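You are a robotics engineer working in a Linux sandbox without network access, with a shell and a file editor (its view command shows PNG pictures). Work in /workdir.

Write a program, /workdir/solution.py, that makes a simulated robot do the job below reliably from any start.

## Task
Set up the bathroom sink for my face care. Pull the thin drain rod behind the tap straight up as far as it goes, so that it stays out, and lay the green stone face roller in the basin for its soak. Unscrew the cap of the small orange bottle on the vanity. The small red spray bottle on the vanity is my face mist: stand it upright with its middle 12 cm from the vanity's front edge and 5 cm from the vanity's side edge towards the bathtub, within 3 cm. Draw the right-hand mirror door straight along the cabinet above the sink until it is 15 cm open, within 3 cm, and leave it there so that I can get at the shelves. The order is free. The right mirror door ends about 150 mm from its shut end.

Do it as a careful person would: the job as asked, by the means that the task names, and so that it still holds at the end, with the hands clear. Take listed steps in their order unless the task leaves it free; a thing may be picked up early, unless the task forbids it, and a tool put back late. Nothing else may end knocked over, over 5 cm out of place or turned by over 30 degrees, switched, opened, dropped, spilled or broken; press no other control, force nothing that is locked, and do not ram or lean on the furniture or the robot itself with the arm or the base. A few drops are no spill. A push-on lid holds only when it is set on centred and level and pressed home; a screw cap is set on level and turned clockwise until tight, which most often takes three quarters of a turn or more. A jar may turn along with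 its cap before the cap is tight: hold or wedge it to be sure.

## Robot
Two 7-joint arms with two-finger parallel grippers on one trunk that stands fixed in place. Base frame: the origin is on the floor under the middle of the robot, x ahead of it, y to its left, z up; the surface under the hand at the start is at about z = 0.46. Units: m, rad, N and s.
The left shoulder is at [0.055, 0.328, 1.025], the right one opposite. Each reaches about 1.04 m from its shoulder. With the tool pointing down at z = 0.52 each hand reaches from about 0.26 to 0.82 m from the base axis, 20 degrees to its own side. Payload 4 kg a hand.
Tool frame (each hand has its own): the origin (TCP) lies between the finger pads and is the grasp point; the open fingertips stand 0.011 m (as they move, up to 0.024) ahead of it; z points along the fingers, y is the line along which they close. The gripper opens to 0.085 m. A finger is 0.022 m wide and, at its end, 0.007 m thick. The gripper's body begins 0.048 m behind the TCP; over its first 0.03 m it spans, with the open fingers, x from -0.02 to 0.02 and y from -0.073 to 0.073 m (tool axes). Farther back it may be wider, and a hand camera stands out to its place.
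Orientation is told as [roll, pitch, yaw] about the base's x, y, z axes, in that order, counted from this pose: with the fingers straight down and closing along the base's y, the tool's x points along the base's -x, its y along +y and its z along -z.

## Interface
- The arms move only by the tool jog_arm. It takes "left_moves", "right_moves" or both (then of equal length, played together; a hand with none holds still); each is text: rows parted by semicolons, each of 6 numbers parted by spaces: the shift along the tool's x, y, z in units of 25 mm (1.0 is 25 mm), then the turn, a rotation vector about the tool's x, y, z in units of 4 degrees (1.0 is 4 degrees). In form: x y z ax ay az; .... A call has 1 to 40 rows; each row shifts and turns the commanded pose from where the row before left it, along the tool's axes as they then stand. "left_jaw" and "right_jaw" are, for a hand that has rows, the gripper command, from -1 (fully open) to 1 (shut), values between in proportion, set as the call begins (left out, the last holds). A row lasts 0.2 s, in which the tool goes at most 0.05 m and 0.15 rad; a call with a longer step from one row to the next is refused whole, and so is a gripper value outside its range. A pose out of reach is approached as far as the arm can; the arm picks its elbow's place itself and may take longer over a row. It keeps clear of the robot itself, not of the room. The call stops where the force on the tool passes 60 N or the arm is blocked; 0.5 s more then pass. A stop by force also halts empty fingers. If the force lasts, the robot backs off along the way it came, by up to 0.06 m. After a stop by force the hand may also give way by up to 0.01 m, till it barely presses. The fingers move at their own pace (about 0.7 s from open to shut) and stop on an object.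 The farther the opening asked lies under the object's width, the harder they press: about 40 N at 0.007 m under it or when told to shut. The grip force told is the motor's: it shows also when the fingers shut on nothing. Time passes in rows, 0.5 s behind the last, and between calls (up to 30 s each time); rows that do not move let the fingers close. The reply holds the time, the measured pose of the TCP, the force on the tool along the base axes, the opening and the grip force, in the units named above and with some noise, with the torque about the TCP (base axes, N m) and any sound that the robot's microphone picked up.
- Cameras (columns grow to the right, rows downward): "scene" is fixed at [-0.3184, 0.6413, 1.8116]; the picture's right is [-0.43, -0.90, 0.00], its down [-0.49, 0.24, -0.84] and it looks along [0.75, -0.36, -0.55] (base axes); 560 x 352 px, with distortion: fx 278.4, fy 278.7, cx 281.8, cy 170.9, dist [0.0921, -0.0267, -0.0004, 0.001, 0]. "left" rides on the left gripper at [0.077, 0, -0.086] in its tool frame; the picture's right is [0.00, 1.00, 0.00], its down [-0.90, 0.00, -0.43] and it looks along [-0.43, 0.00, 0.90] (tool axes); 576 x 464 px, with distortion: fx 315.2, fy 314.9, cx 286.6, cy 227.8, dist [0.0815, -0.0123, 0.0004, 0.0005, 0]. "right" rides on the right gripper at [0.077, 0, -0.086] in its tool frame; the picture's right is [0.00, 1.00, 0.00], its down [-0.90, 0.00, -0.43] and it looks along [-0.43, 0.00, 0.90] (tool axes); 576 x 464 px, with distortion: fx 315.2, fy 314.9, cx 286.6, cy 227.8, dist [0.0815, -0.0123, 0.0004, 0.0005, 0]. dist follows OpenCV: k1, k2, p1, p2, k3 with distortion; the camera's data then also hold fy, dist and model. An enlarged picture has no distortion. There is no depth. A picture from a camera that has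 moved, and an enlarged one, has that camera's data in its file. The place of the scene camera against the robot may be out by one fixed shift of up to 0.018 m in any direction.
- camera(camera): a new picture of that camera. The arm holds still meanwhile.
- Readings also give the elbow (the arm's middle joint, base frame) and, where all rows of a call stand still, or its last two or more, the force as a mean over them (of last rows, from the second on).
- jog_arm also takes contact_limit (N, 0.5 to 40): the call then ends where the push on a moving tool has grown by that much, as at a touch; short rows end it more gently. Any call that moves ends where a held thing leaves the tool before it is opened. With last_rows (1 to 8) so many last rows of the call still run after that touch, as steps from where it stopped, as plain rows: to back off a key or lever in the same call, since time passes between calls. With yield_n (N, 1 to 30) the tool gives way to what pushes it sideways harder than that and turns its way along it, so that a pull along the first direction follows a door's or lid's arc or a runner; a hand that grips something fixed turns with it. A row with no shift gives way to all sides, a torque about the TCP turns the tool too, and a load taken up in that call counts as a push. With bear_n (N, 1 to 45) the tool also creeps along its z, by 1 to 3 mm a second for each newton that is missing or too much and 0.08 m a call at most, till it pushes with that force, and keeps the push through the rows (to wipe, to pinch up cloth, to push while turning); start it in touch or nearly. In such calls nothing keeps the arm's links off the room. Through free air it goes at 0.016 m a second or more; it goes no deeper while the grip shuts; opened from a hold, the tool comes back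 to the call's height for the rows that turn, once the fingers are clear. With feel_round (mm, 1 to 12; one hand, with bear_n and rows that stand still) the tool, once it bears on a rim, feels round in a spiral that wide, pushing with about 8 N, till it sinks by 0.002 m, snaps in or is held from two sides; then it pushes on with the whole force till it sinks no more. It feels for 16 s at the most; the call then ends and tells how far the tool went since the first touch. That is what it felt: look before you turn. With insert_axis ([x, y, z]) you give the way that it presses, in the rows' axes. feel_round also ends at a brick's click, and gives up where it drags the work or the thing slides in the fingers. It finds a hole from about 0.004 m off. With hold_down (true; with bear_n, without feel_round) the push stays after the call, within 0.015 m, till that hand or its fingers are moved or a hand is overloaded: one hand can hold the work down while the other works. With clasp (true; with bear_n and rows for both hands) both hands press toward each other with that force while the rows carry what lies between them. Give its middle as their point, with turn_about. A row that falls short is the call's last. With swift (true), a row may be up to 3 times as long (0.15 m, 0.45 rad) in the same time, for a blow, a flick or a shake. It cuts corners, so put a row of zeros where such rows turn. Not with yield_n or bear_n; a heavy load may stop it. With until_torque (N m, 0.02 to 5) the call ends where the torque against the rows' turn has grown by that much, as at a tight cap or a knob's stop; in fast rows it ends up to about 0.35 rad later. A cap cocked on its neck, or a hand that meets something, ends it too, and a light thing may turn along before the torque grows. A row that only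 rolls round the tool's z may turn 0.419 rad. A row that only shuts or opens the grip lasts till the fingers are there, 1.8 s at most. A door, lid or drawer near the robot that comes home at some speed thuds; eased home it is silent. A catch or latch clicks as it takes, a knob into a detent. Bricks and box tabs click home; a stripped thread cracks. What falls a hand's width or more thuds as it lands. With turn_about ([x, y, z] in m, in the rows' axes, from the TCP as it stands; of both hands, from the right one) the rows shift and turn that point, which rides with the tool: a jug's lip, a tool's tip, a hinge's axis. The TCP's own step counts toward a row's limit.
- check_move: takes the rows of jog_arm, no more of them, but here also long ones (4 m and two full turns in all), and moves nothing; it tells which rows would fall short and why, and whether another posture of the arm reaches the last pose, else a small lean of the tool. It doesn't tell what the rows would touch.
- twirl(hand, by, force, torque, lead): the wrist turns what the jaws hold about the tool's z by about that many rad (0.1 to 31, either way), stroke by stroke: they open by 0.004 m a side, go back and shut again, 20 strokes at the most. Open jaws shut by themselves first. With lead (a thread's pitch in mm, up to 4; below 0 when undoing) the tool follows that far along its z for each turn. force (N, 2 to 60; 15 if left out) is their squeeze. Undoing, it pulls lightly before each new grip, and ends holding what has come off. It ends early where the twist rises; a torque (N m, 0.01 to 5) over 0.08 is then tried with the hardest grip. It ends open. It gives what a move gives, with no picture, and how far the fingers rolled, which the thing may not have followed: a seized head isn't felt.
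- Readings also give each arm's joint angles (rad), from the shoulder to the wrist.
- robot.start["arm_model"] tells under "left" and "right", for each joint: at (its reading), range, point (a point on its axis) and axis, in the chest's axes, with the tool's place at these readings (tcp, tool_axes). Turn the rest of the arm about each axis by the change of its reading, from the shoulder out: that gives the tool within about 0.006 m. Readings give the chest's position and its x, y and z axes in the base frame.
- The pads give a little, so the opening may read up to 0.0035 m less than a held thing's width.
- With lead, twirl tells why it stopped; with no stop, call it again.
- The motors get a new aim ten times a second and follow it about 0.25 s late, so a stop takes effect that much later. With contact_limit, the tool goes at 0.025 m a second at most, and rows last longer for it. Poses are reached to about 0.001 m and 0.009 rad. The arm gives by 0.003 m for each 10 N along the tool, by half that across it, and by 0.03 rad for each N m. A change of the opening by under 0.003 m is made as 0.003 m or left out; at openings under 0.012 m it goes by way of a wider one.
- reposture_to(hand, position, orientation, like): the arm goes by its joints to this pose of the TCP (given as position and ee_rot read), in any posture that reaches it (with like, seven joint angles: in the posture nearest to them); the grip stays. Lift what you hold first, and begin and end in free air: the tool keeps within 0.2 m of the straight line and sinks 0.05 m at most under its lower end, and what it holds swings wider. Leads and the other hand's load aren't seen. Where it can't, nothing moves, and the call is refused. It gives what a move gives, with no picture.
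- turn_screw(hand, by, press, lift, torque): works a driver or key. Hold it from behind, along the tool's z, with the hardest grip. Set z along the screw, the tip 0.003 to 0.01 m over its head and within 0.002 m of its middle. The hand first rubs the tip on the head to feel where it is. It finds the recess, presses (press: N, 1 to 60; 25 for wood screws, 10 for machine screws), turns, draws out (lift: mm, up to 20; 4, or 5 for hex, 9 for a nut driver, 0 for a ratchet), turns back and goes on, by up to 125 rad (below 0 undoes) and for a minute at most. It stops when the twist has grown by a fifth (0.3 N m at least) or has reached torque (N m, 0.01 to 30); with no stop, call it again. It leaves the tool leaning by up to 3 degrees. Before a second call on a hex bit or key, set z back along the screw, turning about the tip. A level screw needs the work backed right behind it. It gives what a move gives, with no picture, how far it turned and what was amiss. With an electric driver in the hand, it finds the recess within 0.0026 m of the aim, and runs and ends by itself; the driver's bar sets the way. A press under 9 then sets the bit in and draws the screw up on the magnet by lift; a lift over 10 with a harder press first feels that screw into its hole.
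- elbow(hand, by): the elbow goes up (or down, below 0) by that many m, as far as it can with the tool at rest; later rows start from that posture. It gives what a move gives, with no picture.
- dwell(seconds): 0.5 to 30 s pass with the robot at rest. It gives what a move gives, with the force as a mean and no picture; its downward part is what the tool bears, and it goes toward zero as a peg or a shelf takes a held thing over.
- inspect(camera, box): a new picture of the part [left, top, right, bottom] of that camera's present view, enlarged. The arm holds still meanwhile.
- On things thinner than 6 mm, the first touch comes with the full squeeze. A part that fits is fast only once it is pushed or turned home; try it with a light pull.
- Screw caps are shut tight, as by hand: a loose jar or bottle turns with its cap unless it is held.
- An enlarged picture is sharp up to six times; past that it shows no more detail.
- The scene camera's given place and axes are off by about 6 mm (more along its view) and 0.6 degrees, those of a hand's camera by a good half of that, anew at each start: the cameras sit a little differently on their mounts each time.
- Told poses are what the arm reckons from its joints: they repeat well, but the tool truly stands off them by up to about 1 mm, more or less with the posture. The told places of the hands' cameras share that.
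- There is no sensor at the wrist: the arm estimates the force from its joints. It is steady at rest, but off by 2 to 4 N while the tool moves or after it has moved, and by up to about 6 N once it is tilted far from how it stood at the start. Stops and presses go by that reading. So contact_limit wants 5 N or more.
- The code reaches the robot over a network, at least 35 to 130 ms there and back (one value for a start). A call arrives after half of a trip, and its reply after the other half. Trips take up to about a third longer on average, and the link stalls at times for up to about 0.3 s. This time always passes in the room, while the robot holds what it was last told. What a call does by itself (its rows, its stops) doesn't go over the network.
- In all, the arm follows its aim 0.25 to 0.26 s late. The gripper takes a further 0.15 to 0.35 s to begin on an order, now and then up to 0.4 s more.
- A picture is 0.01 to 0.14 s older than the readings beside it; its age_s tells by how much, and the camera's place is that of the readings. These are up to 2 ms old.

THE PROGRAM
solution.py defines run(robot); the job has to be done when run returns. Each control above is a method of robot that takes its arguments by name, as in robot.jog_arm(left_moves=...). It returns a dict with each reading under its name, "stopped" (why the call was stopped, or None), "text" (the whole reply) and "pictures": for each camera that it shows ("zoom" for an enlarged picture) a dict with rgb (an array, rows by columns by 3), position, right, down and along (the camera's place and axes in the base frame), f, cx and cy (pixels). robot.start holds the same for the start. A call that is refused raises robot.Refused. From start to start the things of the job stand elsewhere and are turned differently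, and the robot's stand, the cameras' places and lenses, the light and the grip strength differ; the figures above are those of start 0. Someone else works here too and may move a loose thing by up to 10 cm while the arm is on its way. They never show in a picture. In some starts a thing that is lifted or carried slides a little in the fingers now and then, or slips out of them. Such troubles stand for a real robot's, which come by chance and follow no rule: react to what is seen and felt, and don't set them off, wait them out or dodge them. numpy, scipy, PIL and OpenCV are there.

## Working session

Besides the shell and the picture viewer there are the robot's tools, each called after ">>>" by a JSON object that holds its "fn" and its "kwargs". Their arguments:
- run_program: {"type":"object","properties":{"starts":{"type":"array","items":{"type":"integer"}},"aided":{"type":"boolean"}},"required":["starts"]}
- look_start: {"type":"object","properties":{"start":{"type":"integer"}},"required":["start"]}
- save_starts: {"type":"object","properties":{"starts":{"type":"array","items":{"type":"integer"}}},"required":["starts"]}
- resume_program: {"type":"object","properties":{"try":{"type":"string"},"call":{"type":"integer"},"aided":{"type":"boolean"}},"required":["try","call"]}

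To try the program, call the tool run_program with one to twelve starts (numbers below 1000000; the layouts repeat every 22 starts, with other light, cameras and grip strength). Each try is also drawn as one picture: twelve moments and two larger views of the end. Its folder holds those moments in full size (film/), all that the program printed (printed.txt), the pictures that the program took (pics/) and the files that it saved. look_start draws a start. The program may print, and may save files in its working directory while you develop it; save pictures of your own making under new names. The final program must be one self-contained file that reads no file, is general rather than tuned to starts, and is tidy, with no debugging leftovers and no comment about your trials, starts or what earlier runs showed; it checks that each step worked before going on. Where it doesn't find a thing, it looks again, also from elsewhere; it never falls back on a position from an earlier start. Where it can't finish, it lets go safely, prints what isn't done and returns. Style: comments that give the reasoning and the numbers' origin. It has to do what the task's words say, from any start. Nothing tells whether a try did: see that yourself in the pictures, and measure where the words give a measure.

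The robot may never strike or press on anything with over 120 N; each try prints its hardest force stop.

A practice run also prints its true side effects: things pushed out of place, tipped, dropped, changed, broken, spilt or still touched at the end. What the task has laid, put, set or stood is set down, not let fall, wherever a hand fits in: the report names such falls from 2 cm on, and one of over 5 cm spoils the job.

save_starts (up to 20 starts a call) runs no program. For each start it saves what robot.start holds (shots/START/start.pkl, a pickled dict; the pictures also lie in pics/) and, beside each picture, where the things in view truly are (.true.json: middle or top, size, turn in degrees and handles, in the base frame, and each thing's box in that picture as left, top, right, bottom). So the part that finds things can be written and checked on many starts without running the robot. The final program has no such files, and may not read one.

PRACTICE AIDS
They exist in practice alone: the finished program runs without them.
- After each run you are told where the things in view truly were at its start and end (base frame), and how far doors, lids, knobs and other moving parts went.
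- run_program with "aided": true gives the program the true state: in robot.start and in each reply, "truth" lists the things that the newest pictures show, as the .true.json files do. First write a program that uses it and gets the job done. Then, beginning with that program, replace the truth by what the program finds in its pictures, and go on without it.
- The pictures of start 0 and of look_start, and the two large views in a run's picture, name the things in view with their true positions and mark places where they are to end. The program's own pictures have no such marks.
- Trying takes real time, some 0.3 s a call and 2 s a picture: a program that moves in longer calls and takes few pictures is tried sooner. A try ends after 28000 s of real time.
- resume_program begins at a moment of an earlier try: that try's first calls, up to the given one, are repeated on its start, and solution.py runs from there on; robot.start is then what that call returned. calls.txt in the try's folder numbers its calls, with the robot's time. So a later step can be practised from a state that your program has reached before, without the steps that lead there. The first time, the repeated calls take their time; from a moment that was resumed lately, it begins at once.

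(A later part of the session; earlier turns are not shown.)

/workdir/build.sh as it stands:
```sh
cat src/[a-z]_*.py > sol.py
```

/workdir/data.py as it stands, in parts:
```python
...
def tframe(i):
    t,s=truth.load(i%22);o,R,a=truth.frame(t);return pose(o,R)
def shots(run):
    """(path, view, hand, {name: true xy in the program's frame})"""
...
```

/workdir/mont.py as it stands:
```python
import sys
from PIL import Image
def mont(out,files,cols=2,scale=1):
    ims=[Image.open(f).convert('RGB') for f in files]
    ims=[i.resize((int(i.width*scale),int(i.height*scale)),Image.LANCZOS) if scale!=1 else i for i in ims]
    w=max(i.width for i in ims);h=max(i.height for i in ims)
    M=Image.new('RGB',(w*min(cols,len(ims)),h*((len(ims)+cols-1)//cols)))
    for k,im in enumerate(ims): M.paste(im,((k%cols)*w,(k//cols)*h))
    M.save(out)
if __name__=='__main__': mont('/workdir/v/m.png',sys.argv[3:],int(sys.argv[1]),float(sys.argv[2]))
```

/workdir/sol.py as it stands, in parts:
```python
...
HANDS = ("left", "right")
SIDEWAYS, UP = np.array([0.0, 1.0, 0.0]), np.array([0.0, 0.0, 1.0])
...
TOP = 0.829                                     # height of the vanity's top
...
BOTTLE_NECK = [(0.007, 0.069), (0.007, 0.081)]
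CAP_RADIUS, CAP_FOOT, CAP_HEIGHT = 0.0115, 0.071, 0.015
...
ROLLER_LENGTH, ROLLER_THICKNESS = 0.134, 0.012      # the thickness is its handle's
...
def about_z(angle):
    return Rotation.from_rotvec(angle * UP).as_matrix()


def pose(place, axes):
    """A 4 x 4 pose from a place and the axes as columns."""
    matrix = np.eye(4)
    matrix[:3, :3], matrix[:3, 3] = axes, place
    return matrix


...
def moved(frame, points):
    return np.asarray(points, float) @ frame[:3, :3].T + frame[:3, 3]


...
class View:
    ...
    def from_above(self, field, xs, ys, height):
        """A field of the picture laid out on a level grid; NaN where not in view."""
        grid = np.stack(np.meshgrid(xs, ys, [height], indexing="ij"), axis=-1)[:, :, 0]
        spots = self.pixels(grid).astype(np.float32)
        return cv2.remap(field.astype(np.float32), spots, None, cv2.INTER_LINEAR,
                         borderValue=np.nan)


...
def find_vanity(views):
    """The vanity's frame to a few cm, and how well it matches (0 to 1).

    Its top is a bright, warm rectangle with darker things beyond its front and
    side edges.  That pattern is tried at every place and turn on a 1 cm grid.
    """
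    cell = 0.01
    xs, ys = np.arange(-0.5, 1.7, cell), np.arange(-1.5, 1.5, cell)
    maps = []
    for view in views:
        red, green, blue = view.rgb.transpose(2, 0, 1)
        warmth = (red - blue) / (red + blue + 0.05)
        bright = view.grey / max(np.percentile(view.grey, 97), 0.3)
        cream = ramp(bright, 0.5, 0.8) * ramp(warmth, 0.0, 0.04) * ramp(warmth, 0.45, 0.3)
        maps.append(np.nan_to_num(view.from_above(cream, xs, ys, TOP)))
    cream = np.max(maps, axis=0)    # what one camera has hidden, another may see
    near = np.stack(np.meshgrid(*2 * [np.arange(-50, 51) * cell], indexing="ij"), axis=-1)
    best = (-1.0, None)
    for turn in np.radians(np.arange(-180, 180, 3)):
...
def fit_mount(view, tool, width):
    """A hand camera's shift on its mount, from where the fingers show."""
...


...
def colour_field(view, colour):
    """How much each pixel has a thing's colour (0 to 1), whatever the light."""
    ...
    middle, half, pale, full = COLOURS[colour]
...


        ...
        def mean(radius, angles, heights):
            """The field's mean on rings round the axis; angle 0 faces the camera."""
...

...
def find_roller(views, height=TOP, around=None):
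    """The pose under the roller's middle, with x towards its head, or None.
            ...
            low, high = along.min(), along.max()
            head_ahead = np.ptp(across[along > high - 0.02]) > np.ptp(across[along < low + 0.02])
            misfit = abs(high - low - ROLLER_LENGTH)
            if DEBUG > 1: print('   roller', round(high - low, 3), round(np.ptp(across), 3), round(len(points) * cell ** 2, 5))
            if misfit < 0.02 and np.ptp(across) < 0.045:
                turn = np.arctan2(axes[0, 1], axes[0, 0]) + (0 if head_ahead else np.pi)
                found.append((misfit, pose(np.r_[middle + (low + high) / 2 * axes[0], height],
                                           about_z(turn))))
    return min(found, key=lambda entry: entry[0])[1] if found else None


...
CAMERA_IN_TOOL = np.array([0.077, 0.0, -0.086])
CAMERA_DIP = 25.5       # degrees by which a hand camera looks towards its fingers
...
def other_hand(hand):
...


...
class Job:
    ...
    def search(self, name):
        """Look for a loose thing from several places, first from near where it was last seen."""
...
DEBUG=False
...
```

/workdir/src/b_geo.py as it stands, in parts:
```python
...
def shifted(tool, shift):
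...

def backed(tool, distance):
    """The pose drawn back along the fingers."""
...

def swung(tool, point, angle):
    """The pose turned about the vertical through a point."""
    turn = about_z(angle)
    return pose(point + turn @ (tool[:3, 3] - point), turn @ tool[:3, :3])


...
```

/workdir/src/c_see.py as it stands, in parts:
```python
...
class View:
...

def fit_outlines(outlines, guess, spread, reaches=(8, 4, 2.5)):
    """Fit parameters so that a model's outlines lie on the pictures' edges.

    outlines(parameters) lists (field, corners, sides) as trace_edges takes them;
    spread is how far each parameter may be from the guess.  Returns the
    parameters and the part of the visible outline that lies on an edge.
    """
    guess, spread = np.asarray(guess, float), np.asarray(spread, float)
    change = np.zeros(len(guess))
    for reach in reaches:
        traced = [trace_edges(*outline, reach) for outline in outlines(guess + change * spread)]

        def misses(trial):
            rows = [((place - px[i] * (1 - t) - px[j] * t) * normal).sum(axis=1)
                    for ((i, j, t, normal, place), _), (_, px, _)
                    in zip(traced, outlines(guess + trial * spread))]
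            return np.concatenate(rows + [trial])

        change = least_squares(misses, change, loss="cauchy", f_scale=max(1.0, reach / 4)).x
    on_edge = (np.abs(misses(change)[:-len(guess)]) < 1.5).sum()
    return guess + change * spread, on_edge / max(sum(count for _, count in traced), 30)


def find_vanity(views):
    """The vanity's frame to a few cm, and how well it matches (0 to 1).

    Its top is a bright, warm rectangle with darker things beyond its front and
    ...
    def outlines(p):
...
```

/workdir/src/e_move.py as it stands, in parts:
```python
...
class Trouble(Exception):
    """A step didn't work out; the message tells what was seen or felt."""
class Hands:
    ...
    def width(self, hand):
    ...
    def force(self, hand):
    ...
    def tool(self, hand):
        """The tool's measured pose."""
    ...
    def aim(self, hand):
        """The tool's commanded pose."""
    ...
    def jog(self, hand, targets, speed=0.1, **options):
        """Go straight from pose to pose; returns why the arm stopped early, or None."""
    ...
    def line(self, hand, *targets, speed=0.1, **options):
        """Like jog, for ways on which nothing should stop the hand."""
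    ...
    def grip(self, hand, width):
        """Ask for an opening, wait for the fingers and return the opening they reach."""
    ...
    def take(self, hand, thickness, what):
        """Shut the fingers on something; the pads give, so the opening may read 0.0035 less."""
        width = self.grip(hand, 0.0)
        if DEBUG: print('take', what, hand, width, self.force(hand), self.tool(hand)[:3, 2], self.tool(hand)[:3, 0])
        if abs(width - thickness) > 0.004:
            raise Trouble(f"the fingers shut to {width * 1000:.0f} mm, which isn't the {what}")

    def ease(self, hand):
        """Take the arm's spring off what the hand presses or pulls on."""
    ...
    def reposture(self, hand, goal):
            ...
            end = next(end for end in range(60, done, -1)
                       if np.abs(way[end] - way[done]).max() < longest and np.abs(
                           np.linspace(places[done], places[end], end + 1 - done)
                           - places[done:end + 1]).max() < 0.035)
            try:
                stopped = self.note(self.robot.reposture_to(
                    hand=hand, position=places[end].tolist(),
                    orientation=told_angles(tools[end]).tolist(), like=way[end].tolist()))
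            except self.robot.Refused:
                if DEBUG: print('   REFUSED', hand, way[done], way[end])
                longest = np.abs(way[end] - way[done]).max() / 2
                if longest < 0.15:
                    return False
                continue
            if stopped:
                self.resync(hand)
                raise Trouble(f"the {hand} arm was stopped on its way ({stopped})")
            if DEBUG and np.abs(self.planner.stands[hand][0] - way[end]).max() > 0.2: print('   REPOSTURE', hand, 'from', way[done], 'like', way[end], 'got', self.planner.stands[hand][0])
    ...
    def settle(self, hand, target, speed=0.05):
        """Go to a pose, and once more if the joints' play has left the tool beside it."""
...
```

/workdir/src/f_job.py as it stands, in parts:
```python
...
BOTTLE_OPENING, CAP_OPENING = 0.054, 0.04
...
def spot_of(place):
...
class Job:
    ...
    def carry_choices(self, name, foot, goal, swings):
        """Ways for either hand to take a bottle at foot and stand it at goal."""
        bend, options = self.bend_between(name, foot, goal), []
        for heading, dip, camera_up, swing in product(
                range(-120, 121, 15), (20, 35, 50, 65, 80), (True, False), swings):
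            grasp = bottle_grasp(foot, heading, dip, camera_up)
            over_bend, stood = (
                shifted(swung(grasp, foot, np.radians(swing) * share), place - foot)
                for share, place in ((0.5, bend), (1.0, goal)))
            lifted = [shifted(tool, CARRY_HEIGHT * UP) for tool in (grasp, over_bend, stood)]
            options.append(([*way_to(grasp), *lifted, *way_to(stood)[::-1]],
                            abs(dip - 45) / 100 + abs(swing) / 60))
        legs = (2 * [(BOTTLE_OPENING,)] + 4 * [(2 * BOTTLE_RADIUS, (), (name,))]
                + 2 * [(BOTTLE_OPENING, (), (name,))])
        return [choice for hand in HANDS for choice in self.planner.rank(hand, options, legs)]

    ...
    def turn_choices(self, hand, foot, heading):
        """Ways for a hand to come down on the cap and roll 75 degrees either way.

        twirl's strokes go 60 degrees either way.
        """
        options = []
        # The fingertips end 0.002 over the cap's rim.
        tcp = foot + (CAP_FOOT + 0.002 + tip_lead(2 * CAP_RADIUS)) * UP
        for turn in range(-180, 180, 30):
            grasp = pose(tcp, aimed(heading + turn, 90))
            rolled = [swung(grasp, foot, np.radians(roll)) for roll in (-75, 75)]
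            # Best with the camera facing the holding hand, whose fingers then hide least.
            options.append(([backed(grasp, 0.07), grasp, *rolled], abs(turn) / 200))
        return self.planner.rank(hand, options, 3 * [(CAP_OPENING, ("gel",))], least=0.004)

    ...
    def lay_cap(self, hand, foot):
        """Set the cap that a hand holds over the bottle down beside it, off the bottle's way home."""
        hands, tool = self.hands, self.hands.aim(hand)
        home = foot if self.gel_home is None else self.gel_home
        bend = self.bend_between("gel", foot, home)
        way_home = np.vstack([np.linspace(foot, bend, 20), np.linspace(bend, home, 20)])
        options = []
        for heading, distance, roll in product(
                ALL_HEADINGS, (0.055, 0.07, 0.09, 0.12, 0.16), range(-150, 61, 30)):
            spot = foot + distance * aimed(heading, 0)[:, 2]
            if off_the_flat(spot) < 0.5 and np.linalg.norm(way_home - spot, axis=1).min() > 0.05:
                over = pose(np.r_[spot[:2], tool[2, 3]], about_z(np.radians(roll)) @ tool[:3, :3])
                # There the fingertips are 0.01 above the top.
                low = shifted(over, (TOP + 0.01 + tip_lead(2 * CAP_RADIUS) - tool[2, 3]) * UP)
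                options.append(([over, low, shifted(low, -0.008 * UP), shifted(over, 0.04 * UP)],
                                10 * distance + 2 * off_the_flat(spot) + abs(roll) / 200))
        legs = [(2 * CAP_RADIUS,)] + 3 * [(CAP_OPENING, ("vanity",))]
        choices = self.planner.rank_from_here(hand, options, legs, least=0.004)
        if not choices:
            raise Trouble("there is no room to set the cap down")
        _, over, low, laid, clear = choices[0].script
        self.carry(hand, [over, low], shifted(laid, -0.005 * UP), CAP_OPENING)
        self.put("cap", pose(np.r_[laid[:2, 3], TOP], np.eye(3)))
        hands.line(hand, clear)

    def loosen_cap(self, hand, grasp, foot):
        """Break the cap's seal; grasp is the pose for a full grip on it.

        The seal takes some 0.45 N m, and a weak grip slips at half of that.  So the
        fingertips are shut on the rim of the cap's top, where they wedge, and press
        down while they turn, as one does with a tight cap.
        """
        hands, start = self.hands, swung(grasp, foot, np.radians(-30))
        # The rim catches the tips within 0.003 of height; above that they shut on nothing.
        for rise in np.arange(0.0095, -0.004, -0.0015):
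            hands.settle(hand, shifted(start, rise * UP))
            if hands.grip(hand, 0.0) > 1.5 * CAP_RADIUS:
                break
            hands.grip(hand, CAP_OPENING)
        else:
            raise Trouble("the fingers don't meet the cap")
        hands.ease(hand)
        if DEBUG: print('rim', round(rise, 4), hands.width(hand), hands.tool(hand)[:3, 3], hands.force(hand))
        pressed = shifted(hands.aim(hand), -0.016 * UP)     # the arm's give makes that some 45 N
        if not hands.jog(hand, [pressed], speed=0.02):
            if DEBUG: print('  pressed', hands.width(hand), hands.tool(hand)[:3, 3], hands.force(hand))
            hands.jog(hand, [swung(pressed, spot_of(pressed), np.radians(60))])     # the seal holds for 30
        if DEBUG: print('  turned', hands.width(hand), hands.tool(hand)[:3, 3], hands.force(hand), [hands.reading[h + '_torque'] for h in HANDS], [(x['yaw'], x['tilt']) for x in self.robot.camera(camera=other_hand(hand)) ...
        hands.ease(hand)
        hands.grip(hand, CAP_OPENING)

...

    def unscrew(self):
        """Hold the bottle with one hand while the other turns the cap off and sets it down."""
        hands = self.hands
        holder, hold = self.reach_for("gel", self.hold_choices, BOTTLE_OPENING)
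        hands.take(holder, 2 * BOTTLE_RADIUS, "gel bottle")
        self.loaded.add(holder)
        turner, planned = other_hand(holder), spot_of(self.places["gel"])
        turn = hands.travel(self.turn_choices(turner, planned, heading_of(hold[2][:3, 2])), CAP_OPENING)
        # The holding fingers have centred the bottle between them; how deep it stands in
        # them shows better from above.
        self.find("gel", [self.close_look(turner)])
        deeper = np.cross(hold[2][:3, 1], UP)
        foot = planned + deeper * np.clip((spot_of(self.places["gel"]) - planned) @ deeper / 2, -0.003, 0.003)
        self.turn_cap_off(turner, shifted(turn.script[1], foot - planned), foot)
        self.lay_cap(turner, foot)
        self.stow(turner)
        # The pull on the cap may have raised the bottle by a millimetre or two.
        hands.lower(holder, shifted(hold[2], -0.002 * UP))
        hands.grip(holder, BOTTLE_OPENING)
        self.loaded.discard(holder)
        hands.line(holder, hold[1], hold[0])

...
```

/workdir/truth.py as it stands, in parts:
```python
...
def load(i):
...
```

View /workdir/v/m.png

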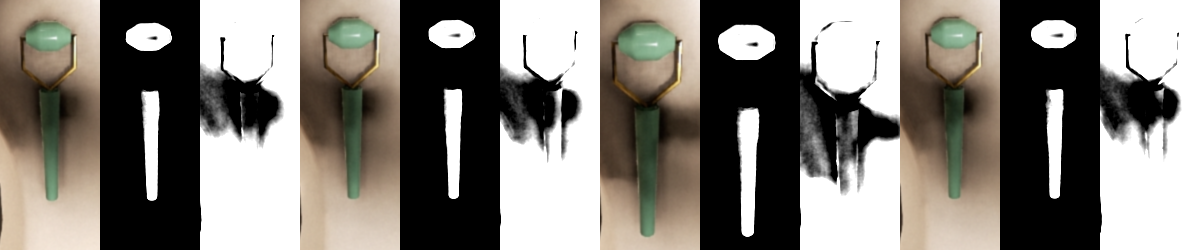

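```bash
cd /workdir && python3 - <<'E'
import re
p='src/c_see.py';s=open(p).read()
old=s[s.index("    for view in views:\n        field = colour_field(view, \"green\")"):s.index("    return min(found, key=lambda entry: entry[0])[1] if found else None")]
new='''    # Leaving out dark green parts the stone from the bath mat, but loses it in the hand's shadow.
    for view, darkest in product(views, (0.1, 0.25)):
        field = colour_field(view, "green") * (view.rgb[..., 1] > darkest)
        green = allowed & (view.from_above(field, xs, ys, height + 0.007) > 0.5)
        green = cv2.morphologyEx(green.astype(np.uint8), cv2.MORPH_OPEN, np.ones((3, 3), np.uint8))
        count, labels = cv2.connectedComponents(cv2.dilate(green, np.ones((21, 21), np.uint8)))
        for label in range(1, count):
            points = grid[(labels == label) & (green > 0)][:, :2]
            if not 0.0006 < len(points) * cell ** 2 < 0.0022:      # the stone covers 0.0012
                continue
            middle = points.mean(axis=0)
            axes = np.linalg.svd(points - middle, full_matrices=False)[2]
            along, across = ((points - middle) @ axes.T).T
            low, high = along.min(), along.max()
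            # The head is 0.028 wide and the handle's end 0.009.
            flare = np.ptp(across[along > high - 0.02]) - np.ptp(across[along < low + 0.02])
            misfit = abs(high - low - ROLLER_LENGTH)
            if DEBUG > 1: print('   roller', round(high - low, 3), round(np.ptp(across), 3), round(len(points) * cell ** 2, 5), round(flare, 4))
            if misfit < 0.02 and np.ptp(across) < 0.045 and abs(flare) > 0.006:
                turn = np.arctan2(axes[0, 1], axes[0, 0]) + (0 if flare > 0 else np.pi)
                found.append((misfit, pose(np.r_[middle + (low + high) / 2 * axes[0], height],
                                           about_z(turn))))
'''
open(p,'w').write(s.replace(old,new))
E
cp sol.py sol_old.py; sh build.sh; ls runs; cat > t_r3.py <<'E'
import data,sol,sol_old,numpy as np,glob,truth,re
from sol import *
for run in sorted(glob.glob('runs/0*')):
    try: S=data.shots(run)
    except Exception as e: continue
    i=int(re.search(r'start(\d+)',run).group(1));t,s=truth.load(i%22);TF=data.tframe(i)
    tr=moved(np.linalg.inv(TF),t['jade face roller']['centre'])
    row=[]
    for p,V,h,l in S:
        res=[]
        for m in (sol_old,sol):
            r=m.find_roller([V],TOP,None)
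            res.append('-' if r is None else '%d'%(np.linalg.norm((r[:3,3]-tr)[:2])*1000))
        if res!=['-','-']: row.append(p.split('/')[-1][:3]+':'+'/'.join(res))
    print(run,len(S),' '.join(row),flush=True)
E
python3 t_r3.py
```

```text
003_start0
004_start3
005_start11
006_start11
009_start3
010_start0
011_start3
012_start3
013_start3
014_start3
015_start1
015_start11
015_start14
015_start6
016_start14
017_start14
018_start0
018_start1
018_start11
018_start14
018_start2
018_start3
018_start4
018_start6
019_start14
020_start11
021_start14
022_start11
023_start14
024_start14
025_start14
026_start14
027_start11
028_start3
029_start14
029_start2
029_start6
runs/010_start0 9 004:7/7 057:6/6 060:-/8
runs/011_start3 3 004:0/0 008:1/1 011:3/3
runs/012_start3 3 004:0/0 008:1/1 011:2/2
runs/014_start3 30 008:1/1 011:2/2 071:2/2 073:1/1 077:6/6 082:1/1 084:1/1 086:6/6
runs/015_start1 23 004:2/2 006:2/2 009:3/3 061:3/3 064:3/3
runs/015_start11 31 004:1/1 009:2/2 013:2/2 072:1/1 074:1/1 210:-/315
runs/015_start14 56 004:1/1 006:2/2 062:3/3 064:3/3
runs/015_start6 22 006:1/1 011:2/2 065:3/3 067:3/3 086:97/97 091:99/99 093:101/101
runs/029_start14 37 006:1/1 010:2/2 014:3/3 078:3/3 080:3/3
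runs/029_start2 47 005:1/1 012:2/2 075:-/2 080:1/1 085:2/2 087:-/2 093:3/3 098:-/2 103:1/1 108:2/2 110:-/2 116:3/3 123:-/2 127:1/1 132:2/2 136:2/2
runs/029_start6 31 006:1/1 011:2/2 073:3/3 075:4/4
```

```bash
cd /workdir && python3 - <<'E'
p='src/c_see.py';s=open(p).read()
old=s[s.index("        def misses(trial):"):s.index("    return guess + change * spread, on_edge")]
new='''        def misses(trial):
            return np.concatenate([((place - px[i] * (1 - t) - px[j] * t) * normal).sum(axis=1)
                                   for ((i, j, t, normal, place), _), (_, px, _)
                                   in zip(traced, outlines(guess + trial * spread))])

        def costs(trial):
            """Misses far beyond the scale belong to other edges and count little (Cauchy's loss)."""
            scale = max(1.0, reach / 4)
            scaled = misses(trial) / scale
            return np.r_[np.sign(scaled) * np.sqrt(np.log1p(scaled ** 2)) * scale, PRIOR * trial]

        change = least_squares(costs, change).x
    on_edge = (np.abs(misses(change)) < 1.5).sum()
'''
open(p,'w').write(s.replace(old,new).replace("def fit_outlines(","PRIOR = 2\ndef fit_outlines("))
E
sh build.sh; cat t_van2.py; head -30 runs/029_start2/calls.txt; ls runs/029_start2
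```

```text
from data import *
import sys
np.set_printoptions(precision=1,suppress=True,linewidth=200)
def tool_of(V):
    c=np.radians(CAMERA_DIP);A=np.column_stack([[0,1,0],[-np.cos(c),0,-np.sin(c)],[-np.sin(c),0,np.cos(c)]])
    Rm=V.axes@A.T;return pose(V.place-Rm@CAMERA_IN_TOOL,Rm)
runs=sys.argv[1:] or ['runs/014_start3','runs/015_start1','runs/015_start6','runs/015_start11','runs/015_start14']
for r in runs:
    i=int(re.search(r'start(\d+)',r).group(1));t,s=truth.load(i);o,Rm,a=truth.frame(t);TF=pose(o,Rm)
    S=shots(r);F0=S[0][1].frame;near=S[0][2]
    place,_=find_vanity([View(p) for p in s['pictures'].values()])
    sh=[(V,tool_of(V),0.0851) for p,V,h,l in S[:3]]
    mount,_=fit_mount(*sh[-1]);place,mount,share=fit_vanity(sh,place,mount)
    D=np.linalg.inv(TF)@level_pose(*place);E=[];last=set()
    for p,V,hand,lab in S:
        if hand!=near: continue
        V.mount=mount
        for name,xy in lab.items():
            foot=np.r_[xy,TOP];cam=moved(np.linalg.inv(V.frame),V.place);key=(name,tuple(cam.round(2)))
            if np.linalg.norm(cam-foot)>0.33 or key in last: continue
            last.add(key)
            f=find_bottle([V],BOTTLE_COLOURS[name],SPRAY_HEAD if name=='mist' else BOTTLE_NECK if ('015_start11' in r and int(p.split('/')[-1][:3])>200) else CAP,foot)
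            if f is not None: E.append(np.linalg.norm(f[:3,3]-foot)*1000)
    print(r[5:].ljust(12),'frame',D[:2,3]*1000,'%.1f mrad'%(D[1,0]*1000),'mount',mount*1000,'share %.2f'%share,'bottle err',np.percentile(E,[50,90]) if E else None)
1 1.5 s elbow
2 6.8 s reposture_to
3 7.9 s reposture_to
4 8.0 s camera
5 12.8 s reposture_to
6 14.7 s reposture_to
7 14.8 s camera
8 18.8 s reposture_to
9 18.9 s camera
10 23.9 s reposture_to
11 26.9 s reposture_to
12 29.0 s reposture_to
13 31.6 s reposture_to
14 33.2 s jog_arm
15 34.4 s jog_arm
16 34.5 s camera
17 36.4 s jog_arm
18 37.8 s jog_arm
19 38.9 s jog_arm
20 39.7 s jog_arm
21 40.6 s jog_arm
22 41.4 s jog_arm
23 42.3 s jog_arm
24 43.1 s jog_arm
25 44.0 s jog_arm
26 44.8 s jog_arm
27 45.6 s jog_arm
28 46.5 s jog_arm
29 47.3 s jog_arm
30 48.1 s jog_arm
calls.txt
film
film.png
pics
printed.txt
solution.py
```

```bash
cd /workdir && cat > t_m3.py <<'E'
from data import *
import sol_old
np.set_printoptions(precision=1,suppress=True,linewidth=200,sign=' ')
def tool_of(V):
    c=np.radians(CAMERA_DIP);A=np.column_stack([[0,1,0],[-np.cos(c),0,-np.sin(c)],[-np.sin(c),0,np.cos(c)]])
    Rm=V.axes@A.T;return pose(V.place-Rm@CAMERA_IN_TOOL,Rm)
for r in ['runs/029_start2','runs/029_start6','runs/029_start14','runs/015_start1']:
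    S=shots(r);near=S[0][2];last=set();n=0
    for p,V,h,l in S:
        key=tuple(V.place.round(2))
        if h==near or key in last: continue
        last.add(key);n+=1
        if n>5: break
        V.mount=np.zeros(6);T=tool_of(V)
        best=max((0.054,0.04,0.031),key=lambda w:sol.fit_mount(V,T,w)[1])
        print(p,best)
        m,s=sol_old.fit_mount(V,T,best);print('    old',m*1000,round(s,2))
        for P in (2,4):
            sol.PRIOR=P;m,s=sol.fit_mount(V,T,best);print('    %d  '%P,m*1000,round(s,2))
        sol.PRIOR=2
E
python3 t_m3.py
```

```text
runs/029_start2/pics/182_right.png 0.054
    old [  6.4  -3.1 -24.    0.5  -1.5  30.4] 0.88
    2   [  4.4  -4.2 -19.9  -0.4   0.8  -0.8] 0.75
    4   [ 0.7 -0.6 -1.2  0.1  0.1 -0.3] 0.43
runs/029_start2/pics/184_right.png 0.054
    old [  0.8  -1.9  -2.3   0.4  -3.  -14.8] 0.7
    2   [ 0.7 -0.4 -1.6  0.2  0.1  0.7] 0.74
    4   [ 0.7 -0.4 -1.5  0.   0.2  0.2] 0.74
runs/029_start2/pics/207_right.png 0.04
    old [ 0.9 -6.8 -6.6  0.1  0.1  0.4] 0.26
    2   [ 0.9 -6.2 -5.2  1.2  0.2  0.1] 0.26
    4   [ 0.9 -0.8 -2.5  0.1  0.2  0.1] 0.32
runs/029_start2/pics/376_right.png 0.054
    old [ -1.2  -8.1  -6.2  -0.5  -0.1 -88.5] 0.66
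    2   [ 1.1 -1.3 -2.6  0.3 -0.3 -2.1] 0.67
    4   [ 1.  -1.  -2.2  0.1  0.2 -0.4] 0.65
runs/029_start2/pics/378_right.png 0.054
    old [  3.6  -1.3  -1.7   0.3 -20.4  -0.3] 0.81
    2   [ 0.9 -1.2 -1.4  0.4 -0.9 -1.2] 0.88
    4   [ 0.8 -1.1 -1.2  0.2 -0.1 -0.3] 0.88
runs/029_start6/pics/125_right.png 0.054
    old [-3.   1.6  6.6  1.1  0.3  2.1] 0.87
    2   [-3.   1.6  6.5  0.3 -0.3  1.2] 0.87
    4   [-3.   1.5  6.1  0.1 -0.6  0.4] 0.87
runs/029_start6/pics/128_right.png 0.054
    old [-2.9  1.3  6.7  1.3 -0.8  1.4] 0.8
    2   [-2.9  1.2  6.5  0.4 -0.7  0.7] 0.8
    4   [-2.9  0.5  6.   0.3 -0.9 -0.3] 0.79
runs/029_start6/pics/145_right.png 0.031
    old [ 1.6 -1.   0.3  0.2  0.2  0.2] 0.13
    2   [ 1.9 -1.  -2.1  0.1  0.4 -0.4] 0.17
    4   [ 1.6 -0.8 -0.2  0.2  0.4 -0.1] 0.14
runs/029_start6/pics/219_right.png 0.054
    old [-3.   1.6  6.5  1.1  0.3  2.1] 0.87
    2   [-3.   1.5  6.4  0.3 -0.3  1.2] 0.87
    4   [-3.   1.5  6.1  0.1 -0.6  0.5] 0.87
runs/029_start6/pics/309_right.png 0.054
    old [-3.   1.5  6.3  1.   0.1  2. ] 0.87
    2   [-3.   1.5  6.2  0.3 -0.3  1.2] 0.87
    4   [-3.   1.5  5.8  0.1 -0.6  0.4] 0.86
runs/029_start14/pics/157_left.png 0.054
    old [-0.3 -3.   2.   3.  -4.9 -2.6] 0.89
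    2   [-0.8 -3.2  2.1  1.2 -1.  -1.3] 0.91
    4   [-0.9 -2.4  1.9  0.7 -0.3 -0.2] 0.75
runs/029_start14/pics/159_left.png 0.054
    old [-0.5 -3.4  1.6  1.  -3.9 -5.6] 0.72
    2   [-0.8 -3.4  1.7  1.  -1.1 -2.2] 0.72
    4   [-0.8 -3.4  1.6  0.9 -0.5 -0.8] 0.72
runs/029_start14/pics/176_left.png 0.054
    old [ -4.9   0.9 -17.9  -0.3  -0.1   0.5] 0.31
    2   [ -5.6  -4.9 -10.    0.5  -1.6  -0.8] 0.21
    4   [-2.1  1.   0.2 -0.2 -0.5  0.2] 0.15
runs/029_start14/pics/272_left.png 0.04
    old [ -3.   -5.5  19.1   0.5  -0.3 -19.6] 0.2
    2   [ 0.1 -7.8  2.3  1.9  0.  -0.7] 0.18
    4   [ 0.3 -7.7  1.3  1.8  0.1 -0. ] 0.22
runs/029_start14/pics/330_left.png 0.054
    old [-1.1  6.4 -0.6 81.3  1.2 -1.8] 0.82
    2   [-0.9 -3.3  1.7  1.3 -0.4 -1.2] 0.81
    4   [-0.8 -3.2  1.6  0.9 -0.3 -0.3] 0.81
```

```bash
cd /workdir && python3 mont.py 2 1 runs/029_start2/pics/{182,184}_right.png; python3 t_van2.py runs/014_start3 runs/029_start2 runs/029_start6 runs/029_start14 runs/015_start1; sed -i 's/^PRIOR = 2/PRIOR = 1/' sol.py;  python3 t_van2.py runs/014_start3 runs/029_start2 runs/029_start6 runs/029_start14 runs/015_start1; sh build.sh
```

```text
014_start3   frame [-0. -1.] -2.0 mrad mount [-1.6 -0.8 -3.4  2.   3.  -4.6] share 0.76 bottle err None
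029_start2   frame [ 1.  -2.4] -1.0 mrad mount [-1.8 -2.1  7.6 -1.4 -2.2 -1.1] share 0.74 bottle err [1.3 3. ]
029_start6   frame [ 3.1 -0.9] 0.5 mrad mount [ 2.9 -2.4  2.4  2.6  3.3  1.6] share 0.75 bottle err [1.5 1.9]
029_start14  frame [ 0.3 -0.1] 0.4 mrad mount [ 3.3  0.1 -4.1 -8.8 -4.5 -0.3] share 0.78 bottle err [0.7 1.4]
015_start1   frame [ 3.3 -0.9] -0.0 mrad mount [-1.1 -0.3 -8.   7.7  0.7  7.4] share 0.78 bottle err [0.8 1.3]
014_start3   frame [-0.1 -1.1] -1.4 mrad mount [-1.7 -0.8 -3.4  1.8  3.4 -5.4] share 0.76 bottle err None
029_start2   frame [ 0.9 -2.4] -0.8 mrad mount [-1.8 -2.2  7.6 -1.6 -2.1 -1.2] share 0.74 bottle err [1.3 3. ]
029_start6   frame [ 3.1 -1. ] 0.3 mrad mount [ 2.9 -2.4  2.4  2.6  3.5  1.7] share 0.75 bottle err [1.6 2.1]
029_start14  frame [ 0.2 -0.1] 0.4 mrad mount [ 3.3  0.  -4.1 -9.1 -4.6 -0.2] share 0.78 bottle err [0.7 1.4]
015_start1   frame [ 3.4 -1.2] -0.9 mrad mount [-1.1 -0.2 -8.   8.2  0.7  8.1] share 0.78 bottle err [0.8 1.3]
```

View /workdir/v/m.png

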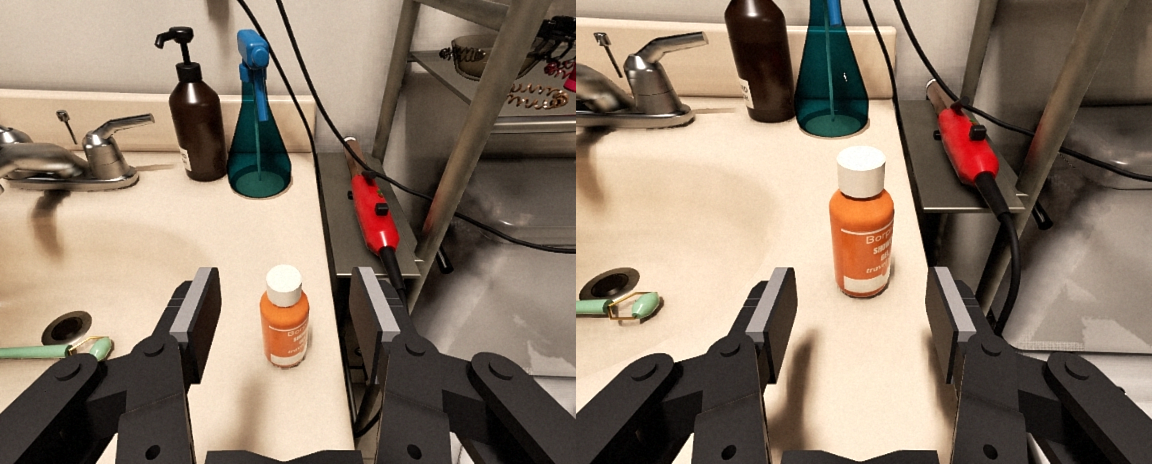

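```bash
cd /workdir && python3 - <<'E'
p='src/c_see.py';s=open(p).read()
s=s.replace("PRIOR = 2\n","").replace("""            return np.r_[np.sign(scaled) * np.sqrt(np.log1p(scaled ** 2)) * scale, PRIOR * trial]""","""            # Neighbouring points err alike, so the guess counts double against them.
            return np.r_[np.sign(scaled) * np.sqrt(np.log1p(scaled ** 2)) * scale, 2 * trial]""")
open(p,'w').write(s)
p='src/e_move.py';s=open(p).read()
s=s.replace('''"""Shut the fingers on something; the pads give, so the opening may read 0.0035 less."""''','''"""Shut the fingers on something.  The pads give and so may it, by 0.006 together."""''')
s=s.replace("if abs(width - thickness) > 0.004:","if not max(thickness - 0.006, thickness * 0.6) < width < thickness + 0.004:")
s=s.replace("""            except self.robot.Refused:
                if DEBUG: print('   REFUSED', hand, way[done], way[end])""","""            except self.robot.Refused:
                if DEBUG: import sys; print('   REFUSED', hand, way[done], way[end], sys.exc_info()[1])""")
open(p,'w').write(s)
p='src/f_job.py';s=open(p).read()
old=s[s.index("    def loosen_cap("):s.index("    def unscrew(")]
new='''    def loosen_cap(self, hand, grasp, press):
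        """Break the cap's seal; grasp is the pose for a full grip on it.

        The seal takes some 0.45 N m, and a weak grip slips at half of that.  So the
        fingertips are shut on the rim of the cap's top, where they wedge, and press
        down while they turn, as one does with a tight cap.
        """
        hands = self.hands
        # The rim catches the tips within 0.003 of height; above that they shut on nothing.
        for rise in np.arange(0.0095, -0.004, -0.0015):
            hands.settle(hand, shifted(rolled(grasp, -30), rise * UP))
            if hands.grip(hand, 0.0) > 1.5 * CAP_RADIUS:
                break
            hands.grip(hand, CAP_OPENING)
        else:
            raise Trouble("the fingers don't meet the cap")
        hands.ease(hand)
        if DEBUG: print('rim', round(rise, 4), hands.width(hand), hands.tool(hand)[:3, 3], hands.force(hand))
        rim, rest = hands.aim(hand), hands.force(hand)[2]
        # The arm gives by 0.35 to 0.85 mm for each newton, by its posture: three steps get there.
        give, stopped = 0.00035, None
        for _ in range(3):
            sunk = rim[2, 3] - hands.tool(hand)[2, 3]
            if stopped or sunk > 0.004:     # the tips have slid off the rim
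                break
            stopped = hands.jog(hand, [shifted(rim, -(sunk + give * press) * UP)], speed=0.02)
            lag = hands.tool(hand)[2, 3] - hands.aim(hand)[2, 3]
            give = np.clip(lag / max(hands.force(hand)[2] - rest, 5.0), 0.0003, 1.5 * give)
            if DEBUG: print('  pressed', hands.width(hand), hands.tool(hand)[:3, 3], hands.force(hand), round(lag, 4))
        if not stopped:
            hands.jog(hand, [rolled(hands.aim(hand), 60)])      # the seal holds for 30 degrees
        if DEBUG: print('  turned', hands.width(hand), hands.tool(hand)[:3, 3], hands.force(hand), [(x['yaw'], x['tilt']) for x in self.robot.camera(camera=other_hand(hand)).get('truth') or [] if 'gel' in x['name']])
        hands.ease(hand)
        hands.grip(hand, CAP_OPENING)

    def cap_is_free(self, hand):
        """Lift the gripped cap by 0.005: while the thread holds it, the arms give instead."""
        hands, holder = self.hands, other_hand(hand)
        hands.ease(hand)
        seat, apart = hands.aim(hand), hands.tool(hand)[2, 3] - hands.tool(holder)[2, 3]
        hands.jog(hand, [shifted(seat, 0.005 * UP)], speed=0.02)
        if DEBUG: print('  lifted', round(hands.tool(hand)[2, 3] - hands.tool(holder)[2, 3] - apart, 4), hands.tool(hand)[:3, 3], hands.force(hand), hands.force(holder), hands.width(hand), hands.width(holder))
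        if (hands.tool(hand)[2, 3] - hands.tool(holder)[2, 3] > apart + 0.003 and not hands.jog(
                hand, [shifted(seat, 0.02 * UP)], speed=0.01, contact_limit=8)):
            return True
        hands.jog(hand, [seat], speed=0.02)
        return False

    def turn_cap_off(self, hand, grasp):
        """Turn the cap, a third of a turn with each grip, until it comes up off the neck."""
        hands = self.hands
        for press in (30, 38, 45, 45):
            self.loosen_cap(hand, grasp, press)
            # The thread is some 1.3 turns long, and the cap rises by 0.0008 with each stroke.
            for stroke in range(6):
                # Each grip has centred the hand on the cap a little better.
                grasp = pose(np.r_[hands.tool(hand)[:2, 3], grasp[2, 3]], grasp[:3, :3])
                hands.settle(hand, shifted(rolled(grasp, -60), min(stroke, 3) * 0.0008 * UP))
                hands.take(hand, 2 * CAP_RADIUS, "cap")
                hands.ease(hand)
                hands.line(hand, shifted(rolled(hands.aim(hand), 120), 0.0008 * UP))
                if self.cap_is_free(hand):
                    self.loaded.add(hand)
                    if hands.width(hand) < CAP_RADIUS:
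                        raise Trouble("the cap has slipped out of the fingers")
                    self.heads["gel"] = BOTTLE_NECK
                    return
                hands.grip(hand, CAP_OPENING)
        raise Trouble("the cap doesn't come off")

'''
s=s.replace(old,new)
s=s.replace("self.turn_cap_off(turner, shifted(turn.script[1], foot - planned), foot)","self.turn_cap_off(turner, shifted(turn.script[1], foot - planned))")
s=s.replace('''        """Ways for a hand to come down on the cap and roll 75 degrees either way.

        twirl's strokes go 60 degrees either way.
        """''','''        """Ways for a hand to come down on the cap and roll 60 degrees either way, with 10 to spare."""''')
s=s.replace('''            rolled = [swung(grasp, foot, np.radians(roll)) for roll in (-75, 75)]
''','').replace("options.append(([backed(grasp, 0.07), grasp, *rolled], abs(turn) / 200))","options.append(([backed(grasp, 0.07), grasp, rolled(grasp, -70), rolled(grasp, 70)],\n                            abs(turn) / 200))")
s=s.replace("over = pose(np.r_[spot[:2], tool[2, 3]], about_z(np.radians(roll)) @ tool[:3, :3])","over = shifted(rolled(tool, roll), (spot - spot_of(tool)) * [1, 1, 0])")
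s=s.replace("shifted(swung(grasp, foot, np.radians(swing) * share), place - foot)","shifted(swung(grasp, foot, swing * share), place - foot)")
open(p,'w').write(s)
p='src/b_geo.py';s=open(p).read()
s=s.replace('''def swung(tool, point, angle):
    """The pose turned about the vertical through a point."""
    turn = about_z(angle)
    return pose(point + turn @ (tool[:3, 3] - point), turn @ tool[:3, :3])
''','''def swung(tool, point, degrees):
    """The pose turned about the vertical through a point, anticlockwise from above."""
    turn = about_z(np.radians(degrees))
    return pose(point + turn @ (tool[:3, 3] - point), turn @ tool[:3, :3])


def rolled(tool, degrees):
    return swung(tool, tool[:3, 3], degrees)
''')
open(p,'w').write(s)
E
grep -n "swung" src/*.py; grep -n -B3 -A12 REFUSED runs/029_start14/printed.txt | cut -c1-200 | head -50; cat t_sim.py
```

```text
src/b_geo.py:35:def swung(tool, point, degrees):
src/b_geo.py:42:    return swung(tool, tool[:3, 3], degrees)
src/f_job.py:424:                shifted(swung(grasp, foot, swing * share), place - foot)
81-  pressed 0.0228 [-0.1982 -0.191   0.9263] [-0.9227 -3.0395 23.5   ]
82-  turned 0.0224 [-0.1986 -0.1904  0.9257] [-0.8501 -1.4133 20.4   ] [[-0.01, 0.28, 0.0], [-0.18, -0.33, 0.19]] [(-37.0, 0), (-135.0, 0)]
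83-Trouble with the orange bottle: the right hand ended 9 mm off its aim (None).
84:   REFUSED left [ 1.396  1.203  0.173  0.888 -2.046  0.59   2.086] [ 1.4104  1.1287  0.2364  0.9299 -1.9195  0.6439  2.1302]
85-   TRAVEL again False
86:   REFUSED left [ 1.396  1.203  0.173  0.888 -2.046  0.59   2.086] [ 1.4123  0.9295  0.3066  1.1342 -1.6566  0.7024  2.2455]
87:   REFUSED left [ 1.396  1.203  0.173  0.888 -2.046  0.59   2.086] [ 1.4042  1.0663  0.2398  1.0111 -1.8513  0.6462  2.1658]
88-   TRAVEL again False
89:   REFUSED left [ 1.396  1.203  0.173  0.888 -2.046  0.59   2.086] [ 1.4181  1.1057  0.3173  1.0019 -1.8453  0.7157  2.2058]
90-   TRAVEL again False
91:   REFUSED left [ 1.396  1.203  0.173  0.888 -2.046  0.59   2.086] [ 1.4062  1.1159  0.2544  0.9715 -1.8779  0.6588  2.1434]
92-   TRAVEL again False
93:   REFUSED left [ 1.396  1.203  0.173  0.888 -2.046  0.59   2.086] [ 1.3995  1.1904  0.1802  0.8904 -2.0245  0.5994  2.0905]
94-   TRAVEL again False
95:   REFUSED left [ 1.396  1.203  0.173  0.888 -2.046  0.59   2.086] [ 1.4224  1.1242  0.2639  0.9399 -1.8922  0.6338  2.1386]
96-   TRAVEL again False
97:   REFUSED left [ 1.396  1.203  0.173  0.888 -2.046  0.59   2.086] [ 1.3753  1.0244  0.2439  1.1455 -1.7591  0.6351  2.1775]
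98-   TRAVEL again False
99-   seen mist [-0.1205  0.2715  0.829 ] err mm [-1.  -1.1] t 772.6
100-Not done: the orange bottle.
"""kinematic dry run of the whole job: python t_sim.py [-m seed] layouts..."""
from sol import *
import sol,truth,sys,time,traceback
np.set_printoptions(precision=3,suppress=True,linewidth=200)
class R:
    class Refused(Exception): pass
    def twirl(s,**k): return dict(s.H.reading,stopped=None,text='fingers rolled')
class H(Hands):
    def __init__(s,robot):
        super().__init__(robot);s.reading=dict(s.reading);robot.H=s;s.held={};s.worst=1;s.n=0
    def set(s,hand,q):
        T=s.planner.frame@s.planner.arms[hand].forward(q)[0][0]
        s.reading[f'{hand}_joint angles']=q;s.reading[f'{hand}_position']=T[:3,3]
        s.reading[f'{hand}_ee_rot']=Rotation.from_matrix(T[:3,:3]@ZERO_TURN).as_euler('xyz');s.note(s.reading)
        if hand in s.held:
            n,rel=s.held[hand];s.world[n]=s.tool(hand)@rel
    def jog(s,hand,targets,speed=0.1,**o):
        arm=s.planner.arms[hand];q=s.planner.stands[hand][0][None];last=s.aim(hand)
        for t in targets:
            for b in straight_way(last,t,0.01,0.1):
                q,ok=arm.follow(q,b[None],3);last=b
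                if arm.joint_room(q)[0]<0 or not ok[0]: s.set(hand,q[0]);s.resync(hand);return 'limit'
        s.set(hand,q[0]);s.aims[hand]=s.planner.frame@last
    def lower(s,hand,t):
        a=s.aim(hand);s.jog(hand,[shifted(t,min(0.005,a[2,3]-t[2,3])*UP)]);return True
    def grip(s,hand,w):
        if w==0: w=0.022
        else:
            if hand in s.held:
                n,_=s.held.pop(hand);p=s.world[n];s.world[n]=pose(np.r_[p[:2,3],TOP],np.eye(3) if n!='roller' else p[:3,:3])
        s.reading[f'{hand}_grip_width']=w;s.note(s.reading);return w
    def take(s,hand,th,what):
        s.reading[f'{hand}_grip_width']=th;s.note(s.reading);n=what.split()[0]
        if n in s.world: s.held[hand]=(n,np.linalg.inv(s.tool(hand))@s.world[n])
        s.log.append(f'{n}:{hand[0]}{heading_of(s.tool(hand)[:3,2]):.0f}/{np.degrees(np.arcsin(-s.tool(hand)[2,2].clip(-1,1))):.0f}')
    def reposture(s,hand,goal):
        s.n+=np.abs(goal-s.planner.stands[hand][0]).max();s.set(hand,goal);s.resync(hand);return True
    def raise_elbow(s,hand):
        arm=s.planner.arms[hand];q=s.planner.stands[hand][0][None];T=arm.forward(q)[0]
        if arm.elbow_lean(q)<=0.6: return
        for _ in range(60):
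            t,p,a=arm.forward(q);Jm=np.concatenate([np.cross(a,t[:,None,:3,3]-p),a],2)[0].T;n=np.linalg.svd(Jm)[2][-1]
            c=[arm.follow(q+k*0.08*n,T,3)[0] for k in (-1,0,1)];q=min(c,key=arm.elbow_lean)
            if arm.elbow_lean(q)<0.15: break
        s.set(hand,q[0]);s.resync(hand)
    def look(s,hand): return None
class J(Job):
    def locate_vanity(s):
        s.planner.set_frame(s.F);s.near=min(HANDS,key=lambda h:np.hypot(*s.planner.arms[h].shoulder[:2]))
        for h in HANDS: s.hands.set(h,s.planner.stands[h][0]);s.hands.resync(h)
        headings=ALL_HEADINGS
        for spot,d in (((-0.08,-0.13),0.46),((-0.05,0.13),0.46),((-0.04,0.0),0.36)):
            s.view_from_above(spot,d,headings);headings=s.other_headings()
        for n in list(s.hands.world): s.find(n,None)
    def find(s,name,views,anywhere=False):
        s.put(name,s.hands.world[name]);return s.places[name]
    def close_look(s,hand): return None
    def find_bar(s,hand,near,*a): return near[1]
    def roller_in_basin(s):
        s.stow(other_hand(s.near));s.view_from_above(ROLLER_BED,0.3);return basin_radius(s.hands.world['roller'][:3,3])<.5
    def pull_to_end(s,hand):
        s.hands.take(hand,.011,'knob');r=ROD_TRAVEL-s.rod;s.hands.line(hand,shifted(s.hands.aim(hand),r*UP));s.rod+=r;s.hands.grip(hand,KNOB_OPENING);return r
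sol.Hands=H
def make(i,seed=None):
    t,s=truth.load(i);o,Rm,a=truth.frame(t);F=pose(o,Rm);r=R();r.start=s;s['stopped']=None
    j=J(r);j.F=F;Fi=np.linalg.inv(F);W=j.hands.world={};j.hands.log=[]
    for n,k in[('mist','face mist bottle'),('gel','travel shower gel'),('roller','jade face roller')]:
        W[n]=pose(np.r_[moved(Fi,t[k]['centre'])[:2],TOP],about_z(np.radians(t[k]['yaw'])-a) if n=='roller' else np.eye(3))
    if seed is not None:
        g=np.random.default_rng([i,seed]);j.planner.rng=g
        for n in W: j.put(n,W[n])
        for n in W:
            for _ in range(200):
                p=shifted(W[n],g.uniform(.03,.1)*aimed(g.uniform(0,360),0)[:,2]);pts=moved(p,[[x,0,0.01] for x in ((-.06,-.03,0,.03,.06) if n=='roller' else (0,))])
                if j.planner.room_distance(pts,('vanity',n)).min()>.03 and edge_room(p[:3,3])>.015 and basin_radius(p[:3,3])>1.1: W[n]=p;j.put(n,p);j.hands.log.append(f'{n}@{p[0,3]:.2f},{p[1,3]:.2f}');break
        j.places.clear();j.planner.things.clear()
    return j
if __name__=='__main__':
    args=sys.argv[1:];seed=None
    if args[0]=='-m': seed=int(args[1]);args=args[2:]
    for i in map(int,args):
        j=make(i,seed);t0=time.time();bad=0
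        for step in (j.locate_vanity,j.pull_rod,j.open_door,j.lay_roller,j.place_mist,j.open_gel):
            t1=time.time()
            for k in range(2):
                try: step();break
                except Trouble as e:
                    j.hands.log.append(f'!!{step.__name__}:{e}@'+'>'.join(f.name for f in traceback.extract_tb(e.__traceback__)[1:]));j.let_go()
            j.hands.log.append(f'({time.time()-t1:.0f}s)')
        print(i,' '.join(j.hands.log),'travel %.0f'%j.hands.n,flush=True)
```

```bash
cd /workdir && tail -32 runs/029_start14/calls.txt; cat x_head.py | head -40
```

```text
320 720.1 s jog_arm
321 721.9 s jog_arm
322 723.2 s jog_arm
323 725.2 s jog_arm
324 725.2 s camera
325 727.6 s jog_arm
326 729.5 s jog_arm
327 730.5 s jog_arm
328 733.0 s jog_arm
329 733.9 s jog_arm
330 734.8 s jog_arm
331 735.6 s jog_arm
332 737.2 s jog_arm
333 738.5 s jog_arm
334 739.5 s jog_arm
335 743.1 s jog_arm
336 751.0 s reposture_to
337 753.7 s reposture_to
338 755.2 s reposture_to
339 758.9 s reposture_to
340 759.8 s reposture_to
341 761.2 s jog_arm
342 762.1 s jog_arm
343 764.1 s reposture_to
344 765.6 s reposture_to
345 766.4 s reposture_to
346 770.2 s reposture_to
347 771.5 s jog_arm
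348 772.6 s jog_arm
349 772.6 s camera
350 775.2 s reposture_to
351 775.2 s camera
np.set_printoptions(precision=4,suppress=True,linewidth=200)
class P:
    frame=np.eye(4);stands={}
class H(Hands):
    def __init__(s,robot):
        s.robot=robot;s.planner=P();s.aims={};s.note(robot.start)
        for h in HANDS:s.resync(h)
    def state(s,tag=''):
        r=s.reading;t=s.robot.camera(camera=s.holder).get('truth') or []
        g=[(x['name'][-3:],x['centre'],x['yaw'],x['tilt']) for x in t if 'gel' in x['name']]
        T,Hd=s.turner,s.holder
        print(tag,'T',r[T+'_torque'],r[Hd+'_torque'],'F',r[T+'_force'],'w',r[T+'_grip_width'],r[T+'_grip_force'],g,(r['stopped'] or '')[:60])
        s.g=g;return len(g)==2 and abs(degrees_between(g[0][2],g[1][2]))>3
def rot(tool,point,vec):
    R=Rotation.from_rotvec(vec).as_matrix();return pose(point+R@(tool[:3,3]-point),R@tool[:3,:3])
```

```bash
cd /workdir && sh build.sh && cat sol.py > solution.py && cat >> solution.py <<'E'
np.set_printoptions(precision=3,suppress=True,linewidth=200)
def run(robot):
    import pickle
    S=robot.start
    print([k for k in S])
    for h in HANDS: print(h,S[h+'_joint angles'],S[h+'_position'],S[h+'_ee_rot'],S[h+'_elbow'])
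    p=np.array(S['left_position'])
    for d,like in (([0,0,0.03],True),([0,0,0.03],False),([-0.03,0,0.06],True),([0,0,0.12],True)):
        try:
            r=robot.reposture_to(hand='left',position=(p+d).tolist(),orientation=S['left_ee_rot'],**({'like':S['left_joint angles']} if like else {}))
            print('ok',r['left_joint angles']);break
        except robot.Refused as e: print('refused',e)
E
```

```text
(no output)
```

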